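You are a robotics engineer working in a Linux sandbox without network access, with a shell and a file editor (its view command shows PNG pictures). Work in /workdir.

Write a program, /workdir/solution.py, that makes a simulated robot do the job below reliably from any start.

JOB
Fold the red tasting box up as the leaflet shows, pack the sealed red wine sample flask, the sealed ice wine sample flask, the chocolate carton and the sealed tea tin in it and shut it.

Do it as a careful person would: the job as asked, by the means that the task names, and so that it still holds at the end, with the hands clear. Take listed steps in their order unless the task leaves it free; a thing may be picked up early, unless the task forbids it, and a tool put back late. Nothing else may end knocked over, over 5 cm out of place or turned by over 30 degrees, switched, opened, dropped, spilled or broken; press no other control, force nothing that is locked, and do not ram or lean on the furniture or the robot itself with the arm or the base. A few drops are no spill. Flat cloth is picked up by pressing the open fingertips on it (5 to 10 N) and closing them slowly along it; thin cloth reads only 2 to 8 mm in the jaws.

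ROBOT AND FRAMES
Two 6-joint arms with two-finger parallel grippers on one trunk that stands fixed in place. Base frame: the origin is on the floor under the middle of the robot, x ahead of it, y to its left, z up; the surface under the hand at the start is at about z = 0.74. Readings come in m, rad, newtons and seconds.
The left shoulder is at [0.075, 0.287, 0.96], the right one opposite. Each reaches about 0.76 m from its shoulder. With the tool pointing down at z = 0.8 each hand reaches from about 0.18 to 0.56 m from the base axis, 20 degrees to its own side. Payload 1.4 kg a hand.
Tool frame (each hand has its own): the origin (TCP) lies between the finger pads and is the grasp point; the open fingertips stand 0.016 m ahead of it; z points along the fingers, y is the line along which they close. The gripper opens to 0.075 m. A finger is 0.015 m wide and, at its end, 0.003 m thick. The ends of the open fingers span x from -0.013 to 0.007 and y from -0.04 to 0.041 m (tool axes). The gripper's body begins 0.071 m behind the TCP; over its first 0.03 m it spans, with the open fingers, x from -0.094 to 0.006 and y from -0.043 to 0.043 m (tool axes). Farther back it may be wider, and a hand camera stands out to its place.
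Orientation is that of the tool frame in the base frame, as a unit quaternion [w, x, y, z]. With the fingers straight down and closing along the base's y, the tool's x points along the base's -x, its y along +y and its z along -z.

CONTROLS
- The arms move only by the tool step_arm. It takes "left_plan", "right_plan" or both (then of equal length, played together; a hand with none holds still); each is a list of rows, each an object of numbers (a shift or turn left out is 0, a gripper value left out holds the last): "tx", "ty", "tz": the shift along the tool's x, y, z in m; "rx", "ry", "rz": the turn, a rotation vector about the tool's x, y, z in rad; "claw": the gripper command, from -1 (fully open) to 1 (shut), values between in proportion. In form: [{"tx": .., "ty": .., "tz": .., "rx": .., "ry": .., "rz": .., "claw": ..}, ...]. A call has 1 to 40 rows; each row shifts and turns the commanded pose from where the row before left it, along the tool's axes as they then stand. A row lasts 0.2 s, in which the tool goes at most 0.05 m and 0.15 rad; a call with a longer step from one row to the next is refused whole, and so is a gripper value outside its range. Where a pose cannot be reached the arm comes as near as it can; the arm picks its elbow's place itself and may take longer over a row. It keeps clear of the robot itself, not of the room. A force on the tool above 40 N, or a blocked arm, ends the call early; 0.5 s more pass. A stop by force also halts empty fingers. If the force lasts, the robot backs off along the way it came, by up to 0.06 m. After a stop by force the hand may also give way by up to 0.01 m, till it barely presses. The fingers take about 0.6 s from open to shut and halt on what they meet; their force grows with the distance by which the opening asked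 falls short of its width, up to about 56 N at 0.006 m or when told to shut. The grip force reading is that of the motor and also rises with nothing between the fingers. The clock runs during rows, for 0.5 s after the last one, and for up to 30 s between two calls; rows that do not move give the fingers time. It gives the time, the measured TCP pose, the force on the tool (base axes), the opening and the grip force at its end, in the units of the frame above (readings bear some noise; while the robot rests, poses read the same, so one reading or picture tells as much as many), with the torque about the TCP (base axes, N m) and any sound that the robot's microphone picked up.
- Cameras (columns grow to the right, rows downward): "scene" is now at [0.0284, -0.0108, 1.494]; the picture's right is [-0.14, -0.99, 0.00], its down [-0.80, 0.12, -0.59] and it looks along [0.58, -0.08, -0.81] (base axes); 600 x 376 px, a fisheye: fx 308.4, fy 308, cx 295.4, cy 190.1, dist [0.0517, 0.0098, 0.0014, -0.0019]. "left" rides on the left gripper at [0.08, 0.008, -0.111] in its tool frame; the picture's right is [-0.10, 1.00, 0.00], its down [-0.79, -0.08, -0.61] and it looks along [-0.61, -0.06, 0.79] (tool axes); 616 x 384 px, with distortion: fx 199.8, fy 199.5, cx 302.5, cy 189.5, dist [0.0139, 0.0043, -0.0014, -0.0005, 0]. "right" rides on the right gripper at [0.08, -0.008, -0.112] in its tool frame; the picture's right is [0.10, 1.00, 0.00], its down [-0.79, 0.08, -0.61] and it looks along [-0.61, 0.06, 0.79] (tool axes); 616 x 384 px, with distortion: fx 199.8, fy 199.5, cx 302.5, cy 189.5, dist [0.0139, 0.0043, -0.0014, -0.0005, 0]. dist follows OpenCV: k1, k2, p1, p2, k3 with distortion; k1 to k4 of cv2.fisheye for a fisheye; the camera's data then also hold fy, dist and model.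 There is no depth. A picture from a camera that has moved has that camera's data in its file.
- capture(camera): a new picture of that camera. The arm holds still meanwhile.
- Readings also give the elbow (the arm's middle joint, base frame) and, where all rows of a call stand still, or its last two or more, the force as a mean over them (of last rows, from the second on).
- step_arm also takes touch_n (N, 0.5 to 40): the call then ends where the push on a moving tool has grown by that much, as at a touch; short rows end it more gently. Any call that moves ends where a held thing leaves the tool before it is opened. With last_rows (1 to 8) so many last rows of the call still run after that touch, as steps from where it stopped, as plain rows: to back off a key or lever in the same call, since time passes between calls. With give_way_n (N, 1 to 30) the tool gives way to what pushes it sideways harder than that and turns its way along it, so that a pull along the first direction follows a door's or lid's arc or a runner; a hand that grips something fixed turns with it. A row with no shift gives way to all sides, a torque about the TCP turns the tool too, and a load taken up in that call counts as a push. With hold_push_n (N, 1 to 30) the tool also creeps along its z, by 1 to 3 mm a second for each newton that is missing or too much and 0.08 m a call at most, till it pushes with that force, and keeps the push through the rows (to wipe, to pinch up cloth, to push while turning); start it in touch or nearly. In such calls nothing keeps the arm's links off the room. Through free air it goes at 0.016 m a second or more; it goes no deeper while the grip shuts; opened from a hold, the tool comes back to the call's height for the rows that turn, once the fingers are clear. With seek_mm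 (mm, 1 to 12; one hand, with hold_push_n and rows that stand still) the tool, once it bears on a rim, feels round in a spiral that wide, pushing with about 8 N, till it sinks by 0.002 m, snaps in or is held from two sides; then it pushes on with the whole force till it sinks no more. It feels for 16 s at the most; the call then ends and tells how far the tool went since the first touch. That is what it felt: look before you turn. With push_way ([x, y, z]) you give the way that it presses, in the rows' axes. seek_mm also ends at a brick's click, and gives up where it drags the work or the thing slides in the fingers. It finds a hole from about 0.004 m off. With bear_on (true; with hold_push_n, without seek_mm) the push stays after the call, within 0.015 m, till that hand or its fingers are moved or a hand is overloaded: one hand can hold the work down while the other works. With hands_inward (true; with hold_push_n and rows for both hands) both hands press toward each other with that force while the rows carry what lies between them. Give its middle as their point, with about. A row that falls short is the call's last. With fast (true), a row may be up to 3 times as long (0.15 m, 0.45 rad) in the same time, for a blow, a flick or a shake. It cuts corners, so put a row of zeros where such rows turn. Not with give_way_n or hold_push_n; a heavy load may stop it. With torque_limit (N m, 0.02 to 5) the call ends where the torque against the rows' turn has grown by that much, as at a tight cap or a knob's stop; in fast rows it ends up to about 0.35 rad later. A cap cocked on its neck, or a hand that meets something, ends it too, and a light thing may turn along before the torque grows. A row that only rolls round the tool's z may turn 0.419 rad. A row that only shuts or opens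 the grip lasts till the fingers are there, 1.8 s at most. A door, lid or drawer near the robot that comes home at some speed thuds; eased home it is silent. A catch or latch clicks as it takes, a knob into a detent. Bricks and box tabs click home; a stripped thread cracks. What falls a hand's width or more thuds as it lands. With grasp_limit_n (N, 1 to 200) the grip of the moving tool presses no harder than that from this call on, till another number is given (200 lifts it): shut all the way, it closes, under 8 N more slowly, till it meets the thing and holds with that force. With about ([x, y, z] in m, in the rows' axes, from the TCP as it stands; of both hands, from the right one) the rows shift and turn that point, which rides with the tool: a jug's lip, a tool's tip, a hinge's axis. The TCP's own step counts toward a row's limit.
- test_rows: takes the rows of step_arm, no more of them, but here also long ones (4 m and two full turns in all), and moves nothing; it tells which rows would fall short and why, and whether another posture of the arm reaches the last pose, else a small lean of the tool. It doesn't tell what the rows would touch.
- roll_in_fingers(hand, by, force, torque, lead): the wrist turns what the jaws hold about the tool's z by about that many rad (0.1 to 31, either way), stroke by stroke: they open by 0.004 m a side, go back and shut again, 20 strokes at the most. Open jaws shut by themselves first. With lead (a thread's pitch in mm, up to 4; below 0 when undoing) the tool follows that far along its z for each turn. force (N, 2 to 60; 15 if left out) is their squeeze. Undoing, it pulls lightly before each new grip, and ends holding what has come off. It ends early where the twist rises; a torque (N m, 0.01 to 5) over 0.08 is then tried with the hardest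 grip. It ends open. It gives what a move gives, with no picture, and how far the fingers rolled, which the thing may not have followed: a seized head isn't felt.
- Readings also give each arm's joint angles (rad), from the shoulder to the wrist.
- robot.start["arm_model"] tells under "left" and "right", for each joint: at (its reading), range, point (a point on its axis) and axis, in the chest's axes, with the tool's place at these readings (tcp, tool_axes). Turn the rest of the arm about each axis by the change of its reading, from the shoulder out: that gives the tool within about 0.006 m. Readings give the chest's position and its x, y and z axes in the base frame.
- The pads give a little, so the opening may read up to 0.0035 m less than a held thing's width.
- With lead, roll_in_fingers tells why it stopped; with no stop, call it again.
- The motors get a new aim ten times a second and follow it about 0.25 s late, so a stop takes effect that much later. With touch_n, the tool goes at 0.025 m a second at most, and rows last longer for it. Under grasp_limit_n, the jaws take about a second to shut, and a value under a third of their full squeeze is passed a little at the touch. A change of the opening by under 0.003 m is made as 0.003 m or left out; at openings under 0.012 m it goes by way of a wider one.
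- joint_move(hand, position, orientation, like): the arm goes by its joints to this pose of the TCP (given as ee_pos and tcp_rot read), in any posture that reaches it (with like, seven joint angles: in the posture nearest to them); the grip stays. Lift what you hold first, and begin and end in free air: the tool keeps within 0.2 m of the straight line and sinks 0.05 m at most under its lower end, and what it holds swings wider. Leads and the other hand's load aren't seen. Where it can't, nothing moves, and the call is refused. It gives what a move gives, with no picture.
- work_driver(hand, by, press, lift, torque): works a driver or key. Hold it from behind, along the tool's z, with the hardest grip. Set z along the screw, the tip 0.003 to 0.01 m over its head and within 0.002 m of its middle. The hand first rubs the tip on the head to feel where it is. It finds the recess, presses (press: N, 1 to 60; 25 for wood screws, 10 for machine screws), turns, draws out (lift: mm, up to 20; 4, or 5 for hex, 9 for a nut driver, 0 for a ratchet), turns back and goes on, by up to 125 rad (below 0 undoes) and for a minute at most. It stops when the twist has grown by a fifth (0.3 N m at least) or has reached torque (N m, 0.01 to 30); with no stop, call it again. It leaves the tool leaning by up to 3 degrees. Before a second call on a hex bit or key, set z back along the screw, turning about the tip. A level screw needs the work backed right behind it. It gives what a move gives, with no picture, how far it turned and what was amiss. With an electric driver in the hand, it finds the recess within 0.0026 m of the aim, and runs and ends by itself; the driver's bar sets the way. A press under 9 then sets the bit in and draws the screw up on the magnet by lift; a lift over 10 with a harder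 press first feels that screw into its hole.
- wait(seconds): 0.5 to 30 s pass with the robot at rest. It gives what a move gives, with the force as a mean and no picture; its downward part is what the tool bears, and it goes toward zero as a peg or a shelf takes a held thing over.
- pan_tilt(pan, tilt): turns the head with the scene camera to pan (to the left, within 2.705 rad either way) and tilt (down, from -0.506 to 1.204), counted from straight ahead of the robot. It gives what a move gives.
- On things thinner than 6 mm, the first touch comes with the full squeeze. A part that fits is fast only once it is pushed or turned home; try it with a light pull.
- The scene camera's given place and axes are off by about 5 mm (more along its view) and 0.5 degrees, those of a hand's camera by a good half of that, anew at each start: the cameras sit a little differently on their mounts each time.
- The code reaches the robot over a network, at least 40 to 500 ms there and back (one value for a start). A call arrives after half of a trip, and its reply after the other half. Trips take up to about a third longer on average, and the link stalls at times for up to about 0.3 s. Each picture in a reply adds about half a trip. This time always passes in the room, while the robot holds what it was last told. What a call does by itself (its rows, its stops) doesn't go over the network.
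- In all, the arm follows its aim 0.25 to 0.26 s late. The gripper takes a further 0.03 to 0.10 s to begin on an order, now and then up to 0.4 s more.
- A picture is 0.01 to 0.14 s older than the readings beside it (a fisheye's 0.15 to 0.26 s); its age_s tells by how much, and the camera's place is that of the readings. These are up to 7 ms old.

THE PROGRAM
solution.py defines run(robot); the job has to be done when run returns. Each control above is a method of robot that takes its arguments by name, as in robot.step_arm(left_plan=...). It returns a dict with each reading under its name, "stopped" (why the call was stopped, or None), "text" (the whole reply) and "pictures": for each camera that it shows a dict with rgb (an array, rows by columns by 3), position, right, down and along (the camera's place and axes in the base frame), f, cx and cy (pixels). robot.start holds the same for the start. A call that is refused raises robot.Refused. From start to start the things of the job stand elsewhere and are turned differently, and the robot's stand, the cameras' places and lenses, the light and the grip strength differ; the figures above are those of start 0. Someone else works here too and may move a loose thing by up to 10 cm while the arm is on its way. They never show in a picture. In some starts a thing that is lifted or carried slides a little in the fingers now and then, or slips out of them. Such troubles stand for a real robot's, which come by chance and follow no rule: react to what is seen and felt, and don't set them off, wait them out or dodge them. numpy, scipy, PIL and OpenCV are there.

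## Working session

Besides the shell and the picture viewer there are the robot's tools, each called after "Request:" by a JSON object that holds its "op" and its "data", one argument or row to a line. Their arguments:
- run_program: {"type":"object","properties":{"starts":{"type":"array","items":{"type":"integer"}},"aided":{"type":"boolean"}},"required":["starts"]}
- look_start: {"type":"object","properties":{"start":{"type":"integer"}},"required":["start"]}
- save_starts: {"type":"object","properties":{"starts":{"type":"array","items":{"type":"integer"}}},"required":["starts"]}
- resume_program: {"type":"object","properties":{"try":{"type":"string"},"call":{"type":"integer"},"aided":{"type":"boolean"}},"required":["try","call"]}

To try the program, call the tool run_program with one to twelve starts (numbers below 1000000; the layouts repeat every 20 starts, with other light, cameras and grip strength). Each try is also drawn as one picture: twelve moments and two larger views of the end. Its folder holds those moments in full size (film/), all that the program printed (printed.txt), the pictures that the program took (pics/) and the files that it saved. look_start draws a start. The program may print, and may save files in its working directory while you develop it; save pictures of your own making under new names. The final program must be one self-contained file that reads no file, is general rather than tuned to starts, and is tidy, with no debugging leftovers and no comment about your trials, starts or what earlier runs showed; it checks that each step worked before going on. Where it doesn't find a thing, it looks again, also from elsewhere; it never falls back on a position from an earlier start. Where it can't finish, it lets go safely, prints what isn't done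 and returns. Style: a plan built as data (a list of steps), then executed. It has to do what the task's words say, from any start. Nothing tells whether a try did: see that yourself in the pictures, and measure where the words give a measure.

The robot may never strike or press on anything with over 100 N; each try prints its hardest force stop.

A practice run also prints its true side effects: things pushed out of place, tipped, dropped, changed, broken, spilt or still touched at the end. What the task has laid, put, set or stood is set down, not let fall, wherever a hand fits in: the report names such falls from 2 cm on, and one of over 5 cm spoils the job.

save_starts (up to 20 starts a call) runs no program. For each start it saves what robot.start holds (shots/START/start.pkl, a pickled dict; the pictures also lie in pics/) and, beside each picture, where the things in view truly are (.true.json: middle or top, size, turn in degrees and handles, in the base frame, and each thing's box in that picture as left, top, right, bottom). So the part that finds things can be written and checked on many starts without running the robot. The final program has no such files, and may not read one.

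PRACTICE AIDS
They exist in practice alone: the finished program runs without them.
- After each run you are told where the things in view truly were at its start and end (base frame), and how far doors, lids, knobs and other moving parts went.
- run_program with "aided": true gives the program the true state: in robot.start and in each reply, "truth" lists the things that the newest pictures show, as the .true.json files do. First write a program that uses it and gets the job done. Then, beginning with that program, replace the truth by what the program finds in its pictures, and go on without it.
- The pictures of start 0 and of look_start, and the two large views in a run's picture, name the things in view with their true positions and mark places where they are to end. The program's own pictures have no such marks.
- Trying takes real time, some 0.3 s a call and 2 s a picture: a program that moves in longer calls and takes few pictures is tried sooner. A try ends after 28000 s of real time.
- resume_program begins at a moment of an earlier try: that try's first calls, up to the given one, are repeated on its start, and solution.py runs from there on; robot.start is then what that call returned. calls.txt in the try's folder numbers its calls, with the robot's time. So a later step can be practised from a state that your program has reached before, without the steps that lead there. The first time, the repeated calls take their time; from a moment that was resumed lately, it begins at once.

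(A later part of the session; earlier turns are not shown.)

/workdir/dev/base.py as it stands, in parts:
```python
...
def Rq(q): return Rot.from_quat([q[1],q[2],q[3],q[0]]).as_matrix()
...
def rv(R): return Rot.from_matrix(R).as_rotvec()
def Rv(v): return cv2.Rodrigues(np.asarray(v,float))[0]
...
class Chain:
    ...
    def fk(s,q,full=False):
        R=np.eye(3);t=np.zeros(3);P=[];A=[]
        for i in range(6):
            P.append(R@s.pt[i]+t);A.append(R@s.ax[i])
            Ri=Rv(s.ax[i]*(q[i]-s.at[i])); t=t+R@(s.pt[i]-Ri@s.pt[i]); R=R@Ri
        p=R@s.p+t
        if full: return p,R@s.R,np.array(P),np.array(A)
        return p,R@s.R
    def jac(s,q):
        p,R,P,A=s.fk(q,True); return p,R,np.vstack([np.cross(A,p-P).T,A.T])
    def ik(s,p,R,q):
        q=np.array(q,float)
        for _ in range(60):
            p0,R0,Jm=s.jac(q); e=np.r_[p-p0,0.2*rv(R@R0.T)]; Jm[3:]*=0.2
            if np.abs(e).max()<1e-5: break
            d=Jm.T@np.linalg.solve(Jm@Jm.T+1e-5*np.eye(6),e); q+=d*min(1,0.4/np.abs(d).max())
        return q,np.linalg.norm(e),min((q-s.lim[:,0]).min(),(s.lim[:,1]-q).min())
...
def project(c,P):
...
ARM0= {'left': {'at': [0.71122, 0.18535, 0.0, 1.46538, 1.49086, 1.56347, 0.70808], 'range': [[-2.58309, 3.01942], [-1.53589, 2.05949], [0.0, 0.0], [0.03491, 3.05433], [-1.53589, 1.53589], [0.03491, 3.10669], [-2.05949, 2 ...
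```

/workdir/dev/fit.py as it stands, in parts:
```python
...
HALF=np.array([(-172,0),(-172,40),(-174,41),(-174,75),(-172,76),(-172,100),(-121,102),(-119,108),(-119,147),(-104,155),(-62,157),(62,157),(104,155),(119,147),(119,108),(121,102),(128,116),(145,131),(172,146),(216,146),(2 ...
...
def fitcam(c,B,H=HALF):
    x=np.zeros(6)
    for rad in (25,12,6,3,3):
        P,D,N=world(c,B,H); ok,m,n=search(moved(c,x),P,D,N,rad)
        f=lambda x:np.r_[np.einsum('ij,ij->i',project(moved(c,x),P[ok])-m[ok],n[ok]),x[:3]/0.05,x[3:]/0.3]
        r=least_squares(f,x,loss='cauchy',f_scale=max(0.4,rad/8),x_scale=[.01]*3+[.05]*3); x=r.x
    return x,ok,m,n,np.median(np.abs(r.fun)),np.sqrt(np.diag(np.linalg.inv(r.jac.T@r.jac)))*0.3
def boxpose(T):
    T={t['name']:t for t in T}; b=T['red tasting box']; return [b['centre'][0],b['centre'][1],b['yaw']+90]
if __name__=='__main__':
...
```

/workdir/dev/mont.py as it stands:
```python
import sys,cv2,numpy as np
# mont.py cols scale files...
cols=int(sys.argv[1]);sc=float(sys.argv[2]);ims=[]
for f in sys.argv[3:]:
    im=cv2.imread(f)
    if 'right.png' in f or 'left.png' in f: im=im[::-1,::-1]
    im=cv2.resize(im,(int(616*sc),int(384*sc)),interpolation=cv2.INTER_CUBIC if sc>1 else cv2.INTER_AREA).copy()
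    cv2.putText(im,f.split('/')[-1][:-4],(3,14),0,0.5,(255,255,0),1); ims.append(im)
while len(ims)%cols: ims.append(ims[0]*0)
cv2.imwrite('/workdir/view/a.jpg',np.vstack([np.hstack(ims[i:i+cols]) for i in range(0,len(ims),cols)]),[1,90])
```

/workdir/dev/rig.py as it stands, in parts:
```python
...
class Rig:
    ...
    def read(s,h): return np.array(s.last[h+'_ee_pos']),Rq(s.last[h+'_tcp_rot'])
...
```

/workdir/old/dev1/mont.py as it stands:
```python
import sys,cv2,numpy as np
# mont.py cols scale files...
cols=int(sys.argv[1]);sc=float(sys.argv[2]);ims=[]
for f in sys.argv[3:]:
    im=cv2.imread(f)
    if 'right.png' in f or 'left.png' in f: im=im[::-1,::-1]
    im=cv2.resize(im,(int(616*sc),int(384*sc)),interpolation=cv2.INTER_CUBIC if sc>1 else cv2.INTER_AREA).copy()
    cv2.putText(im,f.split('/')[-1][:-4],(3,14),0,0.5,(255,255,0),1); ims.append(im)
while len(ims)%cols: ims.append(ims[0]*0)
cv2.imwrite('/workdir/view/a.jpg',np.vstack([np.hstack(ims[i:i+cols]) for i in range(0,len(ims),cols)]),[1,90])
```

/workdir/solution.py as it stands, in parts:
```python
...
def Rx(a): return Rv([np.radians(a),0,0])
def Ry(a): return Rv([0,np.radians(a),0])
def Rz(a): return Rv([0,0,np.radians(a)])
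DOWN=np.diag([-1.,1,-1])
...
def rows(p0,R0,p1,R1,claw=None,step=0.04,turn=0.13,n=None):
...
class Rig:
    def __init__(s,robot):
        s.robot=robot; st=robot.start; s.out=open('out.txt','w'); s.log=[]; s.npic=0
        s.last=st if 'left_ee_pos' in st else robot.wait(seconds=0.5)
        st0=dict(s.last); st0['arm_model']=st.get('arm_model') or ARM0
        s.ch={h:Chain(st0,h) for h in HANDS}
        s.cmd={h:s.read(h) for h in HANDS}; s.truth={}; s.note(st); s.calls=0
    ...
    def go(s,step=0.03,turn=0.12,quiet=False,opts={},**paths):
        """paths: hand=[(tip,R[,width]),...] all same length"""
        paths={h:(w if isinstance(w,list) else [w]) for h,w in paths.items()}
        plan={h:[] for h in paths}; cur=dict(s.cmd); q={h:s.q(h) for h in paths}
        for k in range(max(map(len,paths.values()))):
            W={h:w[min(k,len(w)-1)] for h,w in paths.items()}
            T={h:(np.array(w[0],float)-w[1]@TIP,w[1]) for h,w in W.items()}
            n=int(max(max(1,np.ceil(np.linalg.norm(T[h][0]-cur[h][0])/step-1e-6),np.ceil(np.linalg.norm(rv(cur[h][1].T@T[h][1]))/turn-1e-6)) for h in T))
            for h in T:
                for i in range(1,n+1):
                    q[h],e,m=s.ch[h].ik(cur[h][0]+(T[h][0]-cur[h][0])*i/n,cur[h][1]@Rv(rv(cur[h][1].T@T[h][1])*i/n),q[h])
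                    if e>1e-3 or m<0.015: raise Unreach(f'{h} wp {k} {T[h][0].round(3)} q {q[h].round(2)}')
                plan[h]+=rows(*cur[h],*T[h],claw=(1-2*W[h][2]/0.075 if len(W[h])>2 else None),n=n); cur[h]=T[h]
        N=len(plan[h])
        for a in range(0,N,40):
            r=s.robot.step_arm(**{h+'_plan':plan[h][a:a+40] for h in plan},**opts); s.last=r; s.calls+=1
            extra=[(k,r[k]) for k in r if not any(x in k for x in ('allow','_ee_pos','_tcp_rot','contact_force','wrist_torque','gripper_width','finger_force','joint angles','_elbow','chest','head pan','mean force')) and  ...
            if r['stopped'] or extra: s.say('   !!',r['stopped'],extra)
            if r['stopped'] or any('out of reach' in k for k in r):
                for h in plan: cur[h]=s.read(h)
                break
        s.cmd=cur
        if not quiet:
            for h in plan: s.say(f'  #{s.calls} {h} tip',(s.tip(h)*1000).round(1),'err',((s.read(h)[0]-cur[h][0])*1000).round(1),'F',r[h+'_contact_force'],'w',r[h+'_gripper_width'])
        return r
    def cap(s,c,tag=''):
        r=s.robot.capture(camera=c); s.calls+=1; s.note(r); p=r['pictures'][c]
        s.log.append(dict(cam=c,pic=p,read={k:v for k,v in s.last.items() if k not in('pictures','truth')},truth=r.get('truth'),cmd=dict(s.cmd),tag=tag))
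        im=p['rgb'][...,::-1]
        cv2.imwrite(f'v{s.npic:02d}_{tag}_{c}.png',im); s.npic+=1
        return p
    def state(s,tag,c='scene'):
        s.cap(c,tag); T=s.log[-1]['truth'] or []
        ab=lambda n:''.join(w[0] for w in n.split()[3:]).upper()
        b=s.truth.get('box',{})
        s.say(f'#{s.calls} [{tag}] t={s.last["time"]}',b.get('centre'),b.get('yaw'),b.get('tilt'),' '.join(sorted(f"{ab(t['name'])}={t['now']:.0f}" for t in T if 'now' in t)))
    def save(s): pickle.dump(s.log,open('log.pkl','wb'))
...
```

```bash
cd /workdir && python3 - <<'E'
import re
s=open('dev/fit.py').read()
s=re.sub(r'HALF=np.array\(.*\n','HALF=np.array([(-171.5,0),(-171.5,40),(-173.5,41),(-173.5,75),(-171.5,76),(-171.5,100.8),(-121,103.6),(-121.7,107.9),(-121.7,146.3),(-102,156.2),(-62,157.2),(62,157.2),(99.8,156.1),(119.3,146.1),(119.3,108),(120.9,102),(127.3,118.2),(142.7,132.1),(170.2,147.1),(216.3,147),(234.1,102.3),(238.2,98.1),(283.2,86),(283.2,0)],float)/1000\n',s,1)
open('dev/fit.py','w').write(s)
E
cat > dev/kin.py <<'E'
from fit import *
L=[l for l in pickle.load(open(sys.argv[1]+'/log.pkl','rb')) if l['tag']=='cal']
B=[0.4024,0.0472,0.6]
st=dict(arm_model=ARM0); st['chest position']=[0,0,0.96]
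for h in ('left','right'):
    ch=Chain(st,h); D=[]
    for l in L:
        if l['cam']!=h: continue
        x=fitcam(l['pic'],B)[0]; q=np.array(l['read'][h+'_joint angles'])[J]
        p,R,P,A=ch.fk(q,True); cp=l['pic']['position']; tip=p+R@[0,0,0.016]
        dp=cp+x[:3]+Rv(x[3:])@(tip-cp)-tip
        Jm=np.vstack([np.cross(A,tip-P).T,A.T])
        com=[(P[1]+P[2])/2,(P[2]+P[3])/2,P[4],P[5]+R[:,2]*0.04]; ms=[1.4,1.0,0.8,0.7]; first=[1,2,3,5]
        tau=np.array([sum(m*A[j]@np.cross(c-P[j],[0,0,-9.8]) for m,c,f in zip(ms,com,first) if j<=f) for j in range(6)])
        qc=ch.ik(*l['cmd'][h],q)[0]
        blocks=dict(off=Jm,base=np.vstack([np.hstack([np.eye(3),np.cross(np.eye(3),tip-P[0]).T]),np.hstack([np.zeros((3,3)),np.eye(3)])]),
          tool=np.block([[R,np.zeros((3,3))],[np.zeros((3,3)),R]]),flex=(Jm*tau)[:,1:5],sign=(Jm*np.tanh(tau/0.05))[:,3:],fric=Jm*np.sign(qc-q),
          link=np.vstack([np.array([P[2]-P[1],P[3]-P[2]]).T*4,np.zeros((3,2))]),gain=Jm*(q-q*0))
        D.append((np.r_[dp,x[3:]],blocks,tau))
    W=np.array([1,1,1,.1,.1,.1])
    for use in (['off'],['off','tool'],['off','tool','base'],['off','tool','flex'],['off','tool','sign'],['off','tool','flex','sign'],['off','tool','base','flex','sign'],['off','tool','base','flex','sign','fric'],['off','tool','base','flex','sign','link'],['off','tool','base','flex','sign','gain']):
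        Am=np.vstack([np.hstack([b[k] for k in use])*W[:,None] for _,b,_ in D]); y=np.concatenate([d*W for d,_,_ in D])
        z=np.linalg.solve(Am.T@Am+1e-4*np.eye(Am.shape[1]),Am.T@y); r=(y-Am@z).reshape(-1,6)
        print(h,use,(r.std(0)*1000).round(2))
        if len(use)==5: print((z*1000).round(1))
E
python3 dev/kin.py runs/005_start11
```

```text
left ['off'] [1.96 2.62 2.96 0.29 0.53 0.31]
left ['off', 'tool'] [1.76 2.18 2.43 1.08 0.56 0.62]
left ['off', 'tool', 'base'] [0.79 0.79 0.5  0.45 0.3  0.28]
left ['off', 'tool', 'flex'] [1.24 1.8  1.23 1.06 0.79 0.55]
left ['off', 'tool', 'sign'] [1.74 2.17 2.45 1.07 0.55 0.63]
left ['off', 'tool', 'flex', 'sign'] [1.3  1.63 1.24 1.13 0.72 0.58]
left ['off', 'tool', 'base', 'flex', 'sign'] [0.37 0.63 0.3  0.24 0.24 0.28]
[ -5.1   3.  -12.  -67.7 -28.2  31.3  -2.2  -1.3   1.2   0.4  -2.9 -31.3
 -14.1   2.2   0.9   4.3 -16.2   5.1   0.6   2.6   6.7 -17.6   2.6   5.3
   0. ]
left ['off', 'tool', 'base', 'flex', 'sign', 'fric'] [0.33 0.54 0.25 0.23 0.22 0.23]
left ['off', 'tool', 'base', 'flex', 'sign', 'link'] [0.36 0.64 0.27 0.23 0.2  0.28]
left ['off', 'tool', 'base', 'flex', 'sign', 'gain'] [0.36 0.64 0.28 0.24 0.23 0.27]
right ['off'] [1.06 1.31 0.91 0.4  0.29 0.33]
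right ['off', 'tool'] [1.07 1.2  0.92 0.35 0.26 0.31]
right ['off', 'tool', 'base'] [0.77 0.66 0.42 0.3  0.42 0.24]
right ['off', 'tool', 'flex'] [0.71 1.06 0.55 0.32 0.22 0.31]
right ['off', 'tool', 'sign'] [0.89 1.08 0.95 0.35 0.24 0.33]
right ['off', 'tool', 'flex', 'sign'] [0.7  1.04 0.56 0.31 0.21 0.31]
right ['off', 'tool', 'base', 'flex', 'sign'] [0.67 0.56 0.22 0.22 0.26 0.23]
[  6.7  14.6 -22.3  14.   33.   -5.7  -0.5  -0.5   0.5   0.7  -4.6  -5.7
   4.6   0.7  -5.    8.7 -25.3   6.7   0.9   2.9   7.2  12.    4.6   0.2
  -0. ]
right ['off', 'tool', 'base', 'flex', 'sign', 'fric'] [0.31 0.33 0.23 0.2  0.16 0.15]
right ['off', 'tool', 'base', 'flex', 'sign', 'link'] [0.6  0.58 0.23 0.22 0.22 0.23]
right ['off', 'tool', 'base', 'flex', 'sign', 'gain'] [0.62 0.58 0.19 0.19 0.21 0.23]<stdin>:3: DeprecationWarning: 'count' is passed as positional argument
```

```bash
cd /workdir
cat > dev/t.py <<'E'
from fit import *
L=[l for l in pickle.load(open(sys.argv[1]+'/log.pkl','rb')) if l['tag']=='cal']
st=dict(arm_model=ARM0); st['chest position']=[0,0,0.96]
for h in ('left','right'):
    ch=Chain(st,h); prev=None
    for l in L:
        if l['cam']!=h: continue
        q=np.array(l['read'][h+'_joint angles'])[J]; p,R=l['cmd'][h]
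        q=ch.ik(np.array(l['read'][h+'_ee_pos']),Rq(l['read'][h+'_tcp_rot']),q)[0]
        qc=ch.ik(p,R,q)[0]
        if prev is not None:
            qb=ch.ik(p+(prev[0]-p)*0.1,R@Rv(rv(R.T@prev[1])*0.1),q)[0]
            print(h[0],((qc-qb)*1000).round(0),((qc-q)*1000*np.sign(qc-qb)).round(1))
        prev=(p,R)
E
python3 dev/t.py runs/005_start11
```

```text
l [  29.   10.   56. -109.   63.  -46.] [-4.2 10.  -1.4  3.7 -3.3  9.8]
l [-40.  39. -25.  26. -78. 109.] [4.  3.2 4.8 2.9 7.  8.5]
l [ 12.  22.  -3. -73.  72. -95.] [-0.   5.8 13.4 -6.8 -1.3  7.3]
l [-14.  22. -23.  40. -70. -47.] [ 1.3 13.  14.1  8.3  5.4  3.5]
l [ 23.  53. -64.  88.  52. 103.] [ 1.8 13.4 21.9 15.9 -0.1  4.5]
l [-19.  28. -61.  -0. -66. -38.] [ -0.   24.3  32.5 -10.5   3.9   4.5]
l [-21. -15.  55.  18.  15. 140.] [  6.7  -3.2 -14.6  12.4   0.6   6.6]
l [ -3.  33. -44. -31. -61. -62.] [1.7 7.7 4.5 9.  7.5 7.8]
l [ -7.  -6. -10.  37. -29. -34.] [ 4.3 -3.3 17.4 11.1  1.1  1.4]
l [ -1.  16. -11.  67.  22.  70.] [-2.4 10.  12.6  5.2  2.2  4.7]
l [ -12.  -60.  103. -113.  -28. -241.] [ 4.4 -0.8 -9.8 -8.2  2.4  5.8]
l [-35. -48. 104. -57. -36. 228.] [-0.3 -2.  -8.6 -4.9  4.5  6.6]
l [  16.  -43.   79.  -73.    2. -204.] [ 3.1 -0.6 -8.8 -6.8 -0.4  2.1]
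l [ -3.  46. -93.  41.   7. 121.] [ 3.9 13.9 19.1  6.4 -2.7  2.5]
l [ -45.   -8.   -8.   94.  -78. -221.] [6.  1.4 7.9 7.8 6.3 8.9]
r [-19.   3.  16. -28. -32. -61.] [ 2.6 -3.2 -1.8 -0.1  9.4  7.2]
r [  16.   55. -121.  133.   20.  314.] [ 1.6 12.1 15.8 13.   0.4  5.7]
r [   1.  -19.   22.   69.  -70. -275.] [ 3.8 10.1  1.4  7.1 -2.1 -1.9]
r [-12.  52. -67.  34.  56.  19.] [ 2.4  1.2  3.9 10.2  2.   8.5]
r [ -5.   2.   6. -56. -65. 109.] [ 4.6  5.8  0.3  2.9  6.3 10.8]
r [ 29. -35. 104. -45.  78. -90.] [ 2.4 10.1  3.6  0.8 -1.5  5.5]
r [-22. -18.  23. -26. -53. 103.] [ 2.2 15.5 11.6  8.7  8.   8.3]
r [ -31.   26.  -25.   -2.   -5. -120.] [1.5 7.5 4.4 0.3 6.3 4.5]
r [ 16. -37.  89. -93.  41. 253.] [3.2 8.  1.5 3.8 2.7 8. ]
r [  30.  -32.   28.    4.   39. -143.] [ 2.9 10.   7.1 -1.5  0.5  0. ]
r [  3.   7.  22.   2.  38. -87.] [ 3.5  0.3 11.5 -2.1  2.4  1.8]
r [-10.   2.  -5.  -1. -26.  75.] [ 3.9 -0.8 -6.1  8.2 11.2 10. ]
r [ 28. -13.  31. -39.  44. 124.] [ 2.2  8.  -0.8 -4.1  4.5  9.6]
r [ -14.  134. -286.  185.  -20. -185.] [ 5.1  5.9  8.8 10.5  7.1  2.2]
r [ 39. -30.  63. -32.  75. 129.] [ 3.7  7.8  2.1 -2.9  4.8 11.5]
```

```bash
cd /workdir && cat > dev/rig.py <<'E'
TIP=np.array([0,0,0.016])
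HANDS=('left','right')
def ori(yaw=0,pitch=0,roll=0): return Rz(yaw)@Ry(pitch)@Rx(roll)@DOWN
class Unreach(Exception): pass
def load(R,P,A):
    com=[(P[1]+P[2])/2,(P[2]+P[3])/2,P[4],P[5]+R[:,2]*0.04]; ms=[1.4,1.0,0.8,0.7]; first=[1,2,3,5]
    return np.array([sum(-9.8*m*(A[j,0]*(c-P[j])[1]-A[j,1]*(c-P[j])[0]) for m,c,f in zip(ms,com,first) if j<=f) for j in range(6)])
def basis(ch,q):
    p,R,P,A=ch.fk(q,True); tip=p+R@TIP; Jm=np.vstack([np.cross(A,tip-P).T,A.T]); tau=load(R,P,A); Z=np.zeros((3,3)); I=np.eye(3)
    arm=np.hstack([Jm,np.block([[I,np.cross(I,tip-P[0]).T],[Z,I]]),(Jm*tau)[:,1:5],(Jm*np.tanh(tau/0.05))[:,3:5]])
    cam=p+R@[0.08,0,-0.111]
    return tip,R,arm,np.block([[R,np.cross(R.T,tip-cam).T],[Z,R]])
PRIOR=np.r_[[.02]*3,[.05]*3,[.006]*3,[.015]*3,[.003]*2,[.01]*2,[.005]*2,[.002]*3,[.004]*3]
class Rig:
    def __init__(s,robot):
        s.robot=robot; st=robot.start; s.out=open('out.txt','w'); s.log=[]; s.npic=0; s.states={}
        s.ch={h:Chain({'arm_model':ARM0,'chest position':[0,0,0.96]},h) for h in HANDS}
        s.cal=CAL
        if STATE: s.__dict__.update(pickle.loads(STATE))
        else:
            s.last={k:v for k,v in st.items() if k!='pictures'}; s.cmd={h:s.read(h) for h in HANDS}; s.truth={}; s.calls=0; s.B=np.array(BOX)
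            s.bias={h:np.zeros(6) for h in HANDS}; s.aim={h:s.true(h) for h in HANDS}; s.w={h:0.075 for h in HANDS}; s.note(st)
    def call(s,name,**kw):
        r=getattr(s.robot,name)(**kw); s.calls+=1
        if 'left_ee_pos' in r: s.last={k:v for k,v in r.items() if k not in('pictures','truth')}
        s.mark(); return r
    def mark(s): s.states[s.calls]=pickle.dumps({k:getattr(s,k) for k in 'last cmd truth calls B bias aim w'.split()})
    def say(s,*a): print(*a,file=s.out,flush=True)
    def note(s,r):
        for t in r.get('truth') or []: s.truth[t['name'].replace('red tasting box','box').replace('box ','')]=t
    def read(s,h): return np.array(s.last[h+'_ee_pos']),Rq(s.last[h+'_tcp_rot'])
    def q(s,h): return s.ch[h].ik(*s.read(h),np.array(s.last[h+'_joint angles'])[J])[0]
    def true(s,h):
        tip,R,A,_=basis(s.ch[h],s.q(h)); d=A@s.cal[h][:18]; return tip+d[:3],Rv(d[3:])@R
    def solve(s,h,tip,R,q):
        for _ in range(2):
            d=basis(s.ch[h],q)[2]@s.cal[h][:18]; Rr=Rv(-d[3:])@R
            q,e,m=s.ch[h].ik(tip-d[:3]-Rr@TIP,Rr,q)
        return q,e,m
    def P(s,p,R,w=None,at=(0,0,0)):
        Rb=Rz(s.B[2]); R=Rb@R
        return (np.array([s.B[0],s.B[1],0.74])+Rb@np.array(p)/1000-R@np.array(at)/1000,R)+(() if w is None else (w/1000,))
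    def inbox(s,p): return (Rz(-s.B[2])@(p-[s.B[0],s.B[1],0.74])*1000)
    def go(s,step=0.03,turn=0.12,quiet=False,opts={},**paths):
        paths={h:(w if isinstance(w,list) else [w]) for h,w in paths.items()}
        plan={h:[] for h in paths}; cur=dict(s.cmd); aim=dict(s.aim); q={h:s.q(h) for h in paths}
        for k in range(max(map(len,paths.values()))):
            W={h:w[min(k,len(w)-1)] for h,w in paths.items()}
            n=int(max(max(1,np.ceil(np.linalg.norm(W[h][0]-aim[h][0])/step-1e-6),np.ceil(np.linalg.norm(rv(aim[h][1].T@W[h][1]))/turn-1e-6)) for h in W))
            for h in W:
                for i in range(1,n+1):
                    q[h],e,m=s.solve(h,aim[h][0]+(W[h][0]-aim[h][0])*i/n,aim[h][1]@Rv(rv(aim[h][1].T@W[h][1])*i/n),q[h])
                    if e>1e-3 or m<0.03: raise Unreach(f'{h} wp {k} {s.inbox(np.array(W[h][0])).round()} q {q[h].round(2)}')
                    T=s.ch[h].fk(q[h]+s.bias[h])
                    plan[h]+=rows(*cur[h],*T,claw=(1-2*W[h][2]/0.075 if len(W[h])>2 else None),n=1); cur[h]=T
                aim[h]=(np.array(W[h][0],float),W[h][1])
        N=len(plan[h])
        for a in range(0,N,40):
            r=s.call('step_arm',**{h+'_plan':plan[h][a:a+40] for h in plan},**opts)
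            extra=[(k,r[k]) for k in r if not any(x in k for x in ('allow','_ee_pos','_tcp_rot','contact_force','wrist_torque','gripper_width','finger_force','joint angles','_elbow','chest','head pan','mean force')) and k not in ('stopped','text','time','truth','pictures')]
            if r['stopped'] or extra: s.say('   !!',r['stopped'],extra)
            if r['stopped'] or any('out of reach' in k for k in r):
                for h in plan: cur[h]=s.read(h); aim[h]=s.true(h)
                break
        s.cmd=cur; s.aim=aim; s.mark()
        if not quiet:
            for h in plan: s.show(h)
        return r
    def show(s,h):
        t=s.inbox(s.true(h)[0]); r=s.last
        s.say(f'  #{s.calls} {h[0]}',t.round(1),'e',(t-s.inbox(s.aim[h][0])).round(1),'F',r[h+'_contact_force'],'w',round(r[h+'_gripper_width']*1000,1))
    def settle(s,*hs,n=3,tol=0.0012):
        for i in range(n):
            bad=[h for h in hs if np.linalg.norm(s.true(h)[0]-s.aim[h][0])>tol]
            if not bad: break
            for h in bad: q=s.q(h); s.bias[h]=s.bias[h]+0.8*(s.solve(h,*s.aim[h],q)[0]-q)
            s.go(quiet=True,**{h:s.aim[h] for h in bad})
    def wait(s,t): return s.call('wait',seconds=t)
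    def cap(s,c,tag=''):
        r=s.call('capture',camera=c); s.note(r); p=r['pictures'][c]; s.mark()
        s.log.append(dict(cam=c,pic=p,read=s.last,truth=r.get('truth'),cmd=dict(s.cmd),tag=tag,true={h:s.true(h) for h in HANDS},B=s.B.copy()))
        cv2.imwrite(f'v{s.npic:02d}_{tag}_{c}.png',p['rgb'][...,::-1]); s.npic+=1
        return p
    def state(s,tag,c='scene',sync=False):
        s.cap(c,tag); T=s.log[-1]['truth'] or []
        ab=lambda n:''.join(w[0] for w in n.split()[3:]).upper()
        b=s.truth.get('box',{})
        if sync: s.B=np.array([b['centre'][0],b['centre'][1],b['yaw']+90]); s.mark()
        s.say(f'#{s.calls} [{tag}] t={s.last["time"]}',b.get('centre'),b.get('yaw'),b.get('tilt'),' '.join(sorted(f"{ab(t['name'])}={t['now']:.0f}" for t in T if 'now' in t and abs(t['now'])>0.5)))
    def save(s): pickle.dump(s.log,open('log.pkl','wb')); pickle.dump(s.states,open('states.pkl','wb'))
def run(robot):
    np.set_printoptions(suppress=True,linewidth=200)
    g=Rig(robot)
    try: main(g)
    except Exception:
        import traceback; g.say(traceback.format_exc()[-600:])
    g.save()
E
cat > dev/mkcal.py <<'E'
from fit import *
exec(open('/workdir/dev/rig.py').read())
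L=[l for l in pickle.load(open(sys.argv[1]+'/log.pkl','rb')) if l['tag']=='cal']
B=[0.4024,0.0472,0.6]; CAL={}
for h in HANDS:
    ch=Chain({'arm_model':ARM0,'chest position':[0,0,0.96]},h); A=[];y=[]; W=1/np.array([.0005]*3+[.003]*3)
    for l in L:
        if l['cam']!=h: continue
        x=fitcam(l['pic'],B)[0]; tip,R,a,c=basis(ch,np.array(l['read'][h+'_joint angles'])[J]); cp=l['pic']['position']
        y.append(np.r_[cp+x[:3]+Rv(x[3:])@(tip-cp)-tip,x[3:]]*W); A.append(np.hstack([a,c])*W[:,None])
    A=np.vstack(A);y=np.concatenate(y); z=np.linalg.solve(A.T@A+np.diag(PRIOR**-2.),A.T@y); CAL[h]=z.round(6).tolist()
    print((z*1000).round(1),((y-A@z).reshape(-1,6)/W).std(0)*1000)
open('/workdir/dev/cal11.py','w').write(f'CAL={{h:np.array(v) for h,v in {CAL}.items()}}\nBOX={B}\n')
E
python3 dev/mkcal.py runs/005_start11
cat > dev/mk.py <<'E'
import sys,pickle,glob
st=None
if len(sys.argv)>2: st=pickle.load(open(glob.glob(f'/workdir/runs/{sys.argv[2]}*/states.pkl')[0],'rb'))[int(sys.argv[3])]
rd=lambda n:open(f'/workdir/dev/{n}.py').read()
open('/workdir/solution.py','w').write(rd('base')+rd('cal11')+f'STATE={st!r}\n'+rd('rig')+''.join(rd(n) for n in sys.argv[1].split(',')))
E
cat > dev/e3.py <<'E'
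def main(g):
    P=g.P
    g.call('pan_tilt',pan=0.1,tilt=1.1)
    Rr=ori(60,-30); Rl=ori(0,0,-10); pad=(0,20,0)
    g.go(left=P((0,166,100),Rl,40,pad),right=P((0,-20,100),Rr,0))
    g.go(left=P((0,166,15),Rl,40,pad),right=P((0,-20,15),Rr,0)); g.settle('left','right')
    g.go(step=0.008,left=P((0,166,-4),Rl,40,pad),right=P((0,-20,-25),Rr,0))
    g.go(step=0.004,left=P((0,145,-3),Rl,40,pad)); g.state('edge','left')
    g.go(step=0.004,left=P((0,144,12),Rl,40,pad)); g.state('up','left')
    g.go(step=0.004,left=P((0,130,25),Rl,40,pad)); g.state('up','left')
    for v,z in ((107,25),(90,25),(70,22),(65,6)):
        g.go(step=0.008,left=P((0,v,z),Rl,75,(0,37.5,0))); g.state('fold','right')
        g.go(step=0.02,left=[P((0,100,30),Rl,75,(0,37.5,0)),P((0,155,30),Rl,75,(0,37.5,0))]); g.state('free','right')
    g.wait(10); g.state('later','right'); g.wait(30); g.state('later')
E
python3 dev/mk.py e3
```

```text
[ -7.2  -0.2  -9.6 -67.3 -29.3  61.5 -14.1   1.9   0.4   6.  -15.3   4.
   0.6   2.3   5.3  -4.2   2.5   2.7  -1.9   0.    1.1   0.7  -2.7  -0.4] [0.41557325 0.68267689 0.29527773 2.03981076 1.98746274 2.57860789]
[  7.8   6.2 -16.3  14.7  32.4 -12.5   4.2   1.   -5.2   4.9 -20.9   4.4
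   0.9   1.9   8.    5.1   3.9   1.1   0.1  -0.2   0.9   0.7  -4.    0. ] [0.69767496 0.57886618 0.24693464 2.21198965 2.06492636 2.33157507]
```

Request:
{"op": "run_program", "data": {
  "starts": [11],
  "aided": true
}}

```text
start 11: the program ran to its end; ended at 74 s after 33 calls; force stops 0; side effects: tasting box is still touched; picture: runs/006_start11/film.png
truly, at the start (base frame, m): red tasting box middle [0.402, 0.047, 0.741], turned -89.0 degrees; sealed red wine sample flask middle [0.308, 0.283, 0.75], turned -85.0 degrees; red tasting box inside top [0.404, 0.047, 0.742], turned -89.0 degrees; sealed ice wine sample flask middle [0.555, 0.259, 0.75], turned -101.0 degrees; chocolate carton middle [0.324, -0.217, 0.75], turned 43.0 degrees; sealed tea tin middle [0.478, -0.19, 0.751], turned 95.0 degrees; red tasting box left front ear middle [0.31, 0.178, 0.741], turned to -0.0 degrees (shut 90.0, open 0.0); red tasting box front wall middle [0.312, 0.047, 0.741], turned to -0.0 degrees (shut 90.0, open 0.0); red tasting box wall top middle [0.283, 0.046, 0.741], turned to -0.0 degrees (shut 90.0, open 0.0); red tasting box inner wall middle [0.255, 0.046, 0.741], turned to -0.0 degrees (shut 90.0, open 0.0); red tasting box left side middle [0.401, 0.179, 0.741], turned to 0.0 degrees (shut 90.0, open 0.0); red tasting box right front ear middle [0.312, -0.085, 0.741], turned to -0.0 degrees (shut 90.0, open 0.0); red tasting box right side middle [0.404, -0.085, 0.741], turned to 0.0 degrees (shut 90.0, open 0.0); red tasting box left back ear middle [0.491, 0.18, 0.741], turned to 0.0 degrees (shut 90.0, open 0.0); red tasting box back wall middle [0.493, 0.048, 0.741], turned to -0.0 degrees (shut 90.0, open 0.0); red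 tasting box right back ear middle [0.494, -0.084, 0.741], turned to 0.0 degrees (shut 90.0, open 0.0)
truly, at the end (base frame, m): red tasting box middle [0.415, 0.056, 0.741], turned -89.0 degrees; sealed red wine sample flask middle [0.308, 0.283, 0.75], turned -85.0 degrees; red tasting box inside top [0.417, 0.056, 0.742], turned -89.0 degrees; sealed ice wine sample flask middle [0.555, 0.259, 0.75], turned -101.0 degrees; chocolate carton middle [0.324, -0.217, 0.75], turned 43.0 degrees; sealed tea tin middle [0.478, -0.19, 0.751], turned 95.0 degrees; red tasting box left side middle [0.414, 0.188, 0.741], turned to 0.0 degrees (shut 90.0, open 0.0); red tasting box left front ear middle [0.322, 0.187, 0.741], turned to 0.0 degrees (shut 90.0, open 0.0); red tasting box front wall middle [0.325, 0.055, 0.741], turned to -0.0 degrees (shut 90.0, open 0.0); red tasting box back wall middle [0.506, 0.057, 0.741], turned to 0.0 degrees (shut 90.0, open 0.0); red tasting box right side middle [0.417, -0.076, 0.741], turned to 0.0 degrees (shut 90.0, open 0.0); red tasting box left back ear middle [0.504, 0.189, 0.741], turned to 0.0 degrees (shut 90.0, open 0.0); red tasting box wall top middle [0.296, 0.055, 0.741], turned to 0.0 degrees (shut 90.0, open 0.0); red tasting box right front ear middle [0.325, -0.076, 0.741], turned to 0.0 degrees (shut 90.0, open 0.0); red tasting box right back ear middle [0.507, -0.074, 0.741], turned to 0.0 degrees (shut 90.0, open 0.0); red tasting box inner wall middle [0.268, 0.055, 0.741], turned to -0.0 degrees (shut 90.0, open 0.0)
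truly, parts that move: red tasting box left front ear turns from 90 (shut) to 0 (open) degrees: -0 at the start, -0 to -0 on the way, 0 at the end; red tasting box front wall turns from 90 (shut) to 0 (open) degrees: -0 at the start, -0 to -0 on the way, -0 at the end; red tasting box wall top turns from 90 (shut) to 0 (open) degrees: -0 at the start, -0 to -0 on the way, 0 at the end; red tasting box inner wall turns from 90 (shut) to 0 (open) degrees: -0 at the start, -0 to -0 on the way, -0 at the end; red tasting box left side turns from 90 (shut) to 0 (open) degrees: 0 at the start, 0 to 5 on the way, 0 at the end; red tasting box right front ear turns from 90 (shut) to 0 (open) degrees: -0 at the start, -0 to -0 on the way, 0 at the end; red tasting box right side turns from 90 (shut) to 0 (open) degrees: 0 at the start, 0 to 0 on the way, 0 at the end; red tasting box left back ear turns from 90 (shut) to 0 (open) degrees: 0 at the start, 0 to 0 on the way, 0 at the end
```

```bash
cd /workdir && cat > dev/last.sh <<'E'
d=$(ls -d /workdir/runs/*/ | tail -1); echo $d; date; cut -c1-260 $d/out.txt; python3 /workdir/dev/mont.py ${1:-4} ${2:-0.7} $(ls $d/v*.png)
E
sh dev/last.sh
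```

```text
/workdir/runs/006_start11/
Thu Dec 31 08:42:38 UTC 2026
  #2 l [ -3.6 144.9 104.7] e [-3.6 -1.4  1.2] F [-5.1, 1.0, 0.2] w 40.0
  #2 r [ -1.2 -21.4 100.6] e [-1.2 -1.4  0.6] F [-0.2, 0.7, 1.1] w 0.0
  #3 l [  1.  143.7  20.3] e [ 1.  -2.6  1.9] F [-1.1, -0.1, 0.5] w 40.0
  #3 r [  1.  -19.8  19.2] e [1.  0.2 4.2] F [3.3, 2.1, -0.6] w 0.0
  #7 l [  0.7 146.5   4.3] e [0.7 0.2 4.8] F [-0.7, 0.2, 1.2] w 39.8
  #7 r [ 9.4 -8.9  2.4] e [ 9.4 11.1 27.4] F [-4.7, -4.3, 13.1] w 0.0
  #8 l [  0.4 143.1   3.3] e [ 0.4 17.8  2.8] F [-0.9, 4.2, 3.6] w 40.3
#9 [edge] t=11.0 [0.411, 0.055, 0.741] -90.0 0 
  #10 l [  0.2 143.1   7.8] e [ 0.2 18.8 -7.6] F [0.4, 4.1, 0.7] w 40.3
#11 [up] t=12.5 [0.411, 0.056, 0.741] -90.0 0 LS=5
  #12 l [ -1.6 115.4  22.7] e [-1.6  5.1 -5.8] F [-0.6, 0.3, -0.2] w 40.0
#13 [up] t=14.3 [0.411, 0.056, 0.741] -89.0 0 
  #14 l [-1.  85.8 31.5] e [-1.  15.7  0. ] F [-1.7, 6.5, 3.6] w 74.6
#15 [fold] t=16.3 [0.411, 0.056, 0.741] -89.0 0 
  #16 l [ -1.6 118.6  33.4] e [-1.6  0.6 -3.1] F [1.6, 0.5, -1.4] w 75.0
#17 [free] t=17.8 [0.411, 0.056, 0.741] -89.0 0 
  #18 l [-0.9 85.5 37.3] e [-0.9 32.4  5.7] F [-1.7, 10.9, 5.2] w 74.1
#19 [fold] t=20.4 [0.411, 0.056, 0.741] -89.0 0 
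  #20 l [ -0.4 120.7  33.9] e [-0.4  2.7 -2.6] F [1.3, -0.5, -0.2] w 75.0
#21 [free] t=22.0 [0.411, 0.056, 0.741] -89.0 0 
  #22 l [-0.4 82.8 38.5] e [-0.4 49.8 10. ] F [-1.2, 15.8, 6.0] w 73.8
#23 [fold] t=24.9 [0.413, 0.053, 0.741] -89.0 0 
  #24 l [ -0.7 120.6  33.3] e [-0.7  2.5 -3.2] F [2.2, -0.9, -0.8] w 75.0
#25 [free] t=26.7 [0.413, 0.054, 0.741] -89.0 0 
  #26 l [-1.  67.5  6.3] e [-1.  39.4 -6.2] F [-1.4, 9.8, -0.7] w 73.9
#27 [fold] t=29.9 [0.413, 0.054, 0.741] -89.0 0 
  #28 l [ -1.4 121.2  31.7] e [-1.4  3.2 -4.8] F [-3.0, 0.0, -0.8] w 75.0
#29 [free] t=31.8 [0.415, 0.055, 0.741] -89.0 0 
#31 [later] t=42.6 [0.415, 0.055, 0.741] -89.0 0 
#33 [later] t=73.5 [0.415, 0.056, 0.741] -89.0 0 
```

View /workdir/view/a.jpg

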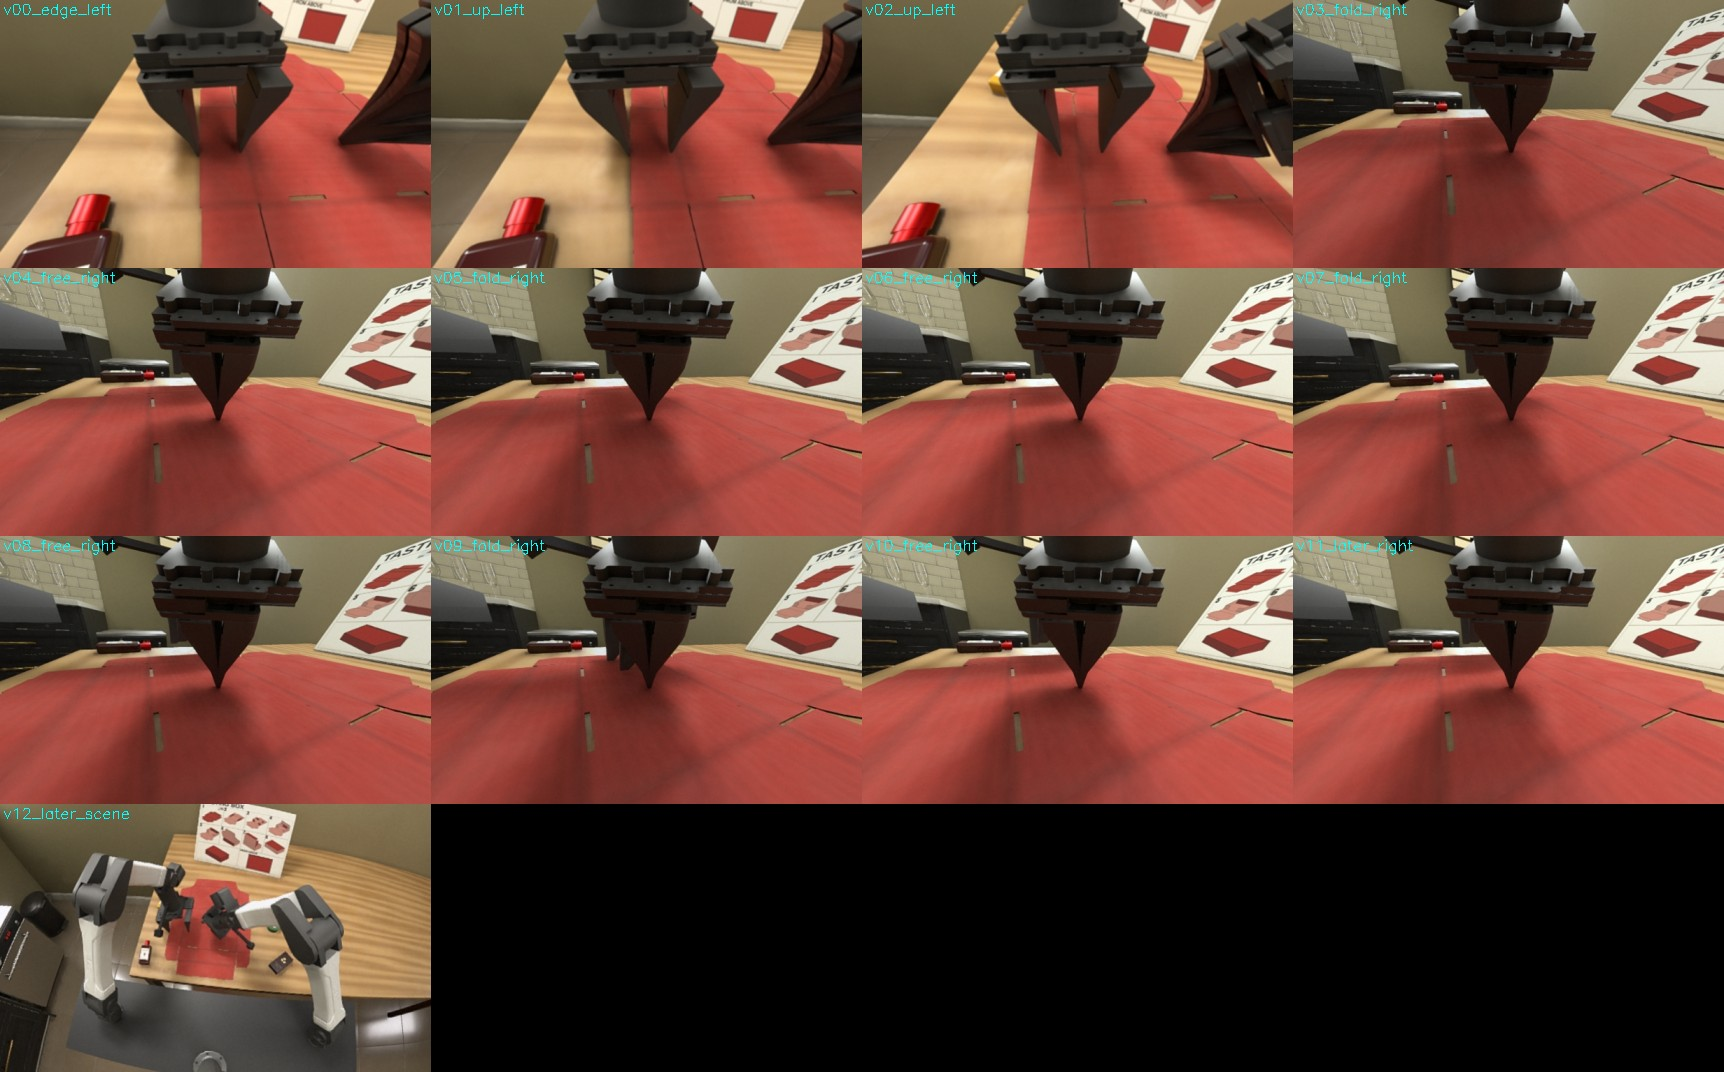

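```bash
cd /workdir && cat >> dev/base.py <<'E'
def _finger():
    out=[]
    for h,r in ((3,2.),(9,2.5),(16,3.2),(24,4.4),(33,6),(44,9),(56,12.5),(68,14)):
        lo=6-(12.5+0.85*h+max(0,h-50)*1.4)
        for x in np.linspace(6-r,lo+r,int((6-lo)/(1.6*r+1))+1): out.append((x,r,-h,r))
    return np.array(out)/1000
FINGER=_finger()
PALM=np.array([(x,y,-91,14) for x in (-6,-31,-57,-82) for y in (-34,-11,11,34)]+[(-44,0,-h,30) for h in (120,145,170,190)]+[(-82,0,-115,18)]+[(x,0,-140,7) for x in range(-10,80,12)]+[(88,0,-138,20)])/1000
def spheres(ch,q,w):
    p,R,P,A=ch.fk(q,True); tip=p+R[:,2]*0.016
    F=FINGER+[0,w/2,0,0]; S=np.vstack([F,F*[1,-1,1,1],PALM]); S[:,:3]=S[:,:3]@R.T+tip
    c=P[5]-R[:,2]*0.0353; up=(P[4]-c)/np.linalg.norm(P[4]-c)
    o=[(c+up*d,0.033) for d in (0.045,0.075)]+[((c+P[3])/2+up*0.035,0.03)]+[(P[3]+A[3]*d,0.036) for d in (-0.015,0.015)]
    e=P[2]+np.cross(P[3]-P[2],A[2])/0.252*0.05
    o+=[(e+(P[3]-e)*t,0.034) for t in np.linspace(0.1,0.9,7)]+[(P[2],0.055)]+[(P[1]+(P[2]-P[1])*t,0.04) for t in (0,.25,.5,.75)]
    return np.vstack([S,[np.r_[a,r] for a,r in o]])
def gap(A,B):
    from scipy.spatial.distance import cdist
    return (cdist(A[:,:3],B[:,:3])-A[:,3:]-B[:,3]).min()
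E
cat > dev/t.py <<'E'
from fit import *
st={'arm_model':ARM0,'chest position':[0,0,0.96]}
L=pickle.load(open('runs/006_start11/states.pkl','rb'))
X=[];Y=[]
for h in ('left','right'):
    ch=Chain(st,h)
    for k,v in L.items():
        d=pickle.loads(v); r=d['last']
        q=ch.ik(np.array(r[h+'_ee_pos']),Rq(r[h+'_tcp_rot']),np.array(r[h+'_joint angles'])[J])[0]; qc=ch.ik(*d['cmd'][h],q)[0]
        X.append(q-qc); Y.append(ch.jac(q)[2].T@np.r_[r[h+'_contact_force'],r[h+'_wrist_torque']])
X=np.array(X);Y=np.array(Y)
for j in range(6):
    c=np.polyfit(X[:,j],Y[:,j],1); print(j,c.round(2),np.std(Y[:,j]-np.polyval(c,X[:,j])).round(3),Y[:,j].std().round(2))
L=[l for l in pickle.load(open('runs/005_start11/log.pkl','rb')) if l['tag']=='grip']
ims=[]
for l in (L[1],L[4],pickle.load(open('runs/006_start11/log.pkl','rb'))[-1]):
    c=l['pic']; im=cv2.resize(c['rgb'][...,::-1],None,fx=2,fy=2,interpolation=cv2.INTER_CUBIC); SS=[]
    for h in ('left','right'):
        S=spheres(Chain(st,h),np.array(l['read'][h+'_joint angles'])[J],l['read'][h+'_gripper_width']); SS.append(S)
        for s,a in zip(S,project(c,S[:,:3])): cv2.circle(im,(int(a[0]*2),int(a[1]*2)),int(2*308*s[3]/np.linalg.norm(s[:3]-c['position'])),(0,255,0),1)
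    print(gap(*SS),len(S)); ims.append(im[150:600,400:1000])
cv2.imwrite('view/a.jpg',np.hstack(ims))
for k in (12,14,18,22,26):
    r=pickle.loads(pickle.load(open('runs/006_start11/states.pkl','rb'))[k])['last']
    print(k,gap(*[spheres(Chain(st,h),np.array(r[h+'_joint angles'])[J],r[h+'_gripper_width']) for h in ('left','right')]))
E
python3 dev/t.py
```

```text
0 [ 7.14e+01 -2.00e-02] 0.299 1.25
1 [ 6.522e+01 -4.000e-02] 0.571 2.02
2 [ 7.695e+01 -6.000e-02] 0.448 0.81
3 [16.4   0.06] 0.331 0.47
4 [12.23 -0.03] 0.149 0.34
5 [ 9.84 -0.02] 0.067 0.18
0.27805950578650324 119
0.26607816568852566 119
0.03467371200396535 119
12 0.0476554182602502
14 -0.00024419916882891315
18 -0.0024590097958593557
22 -0.0027571447007106453
26 -0.004758494970127982
```

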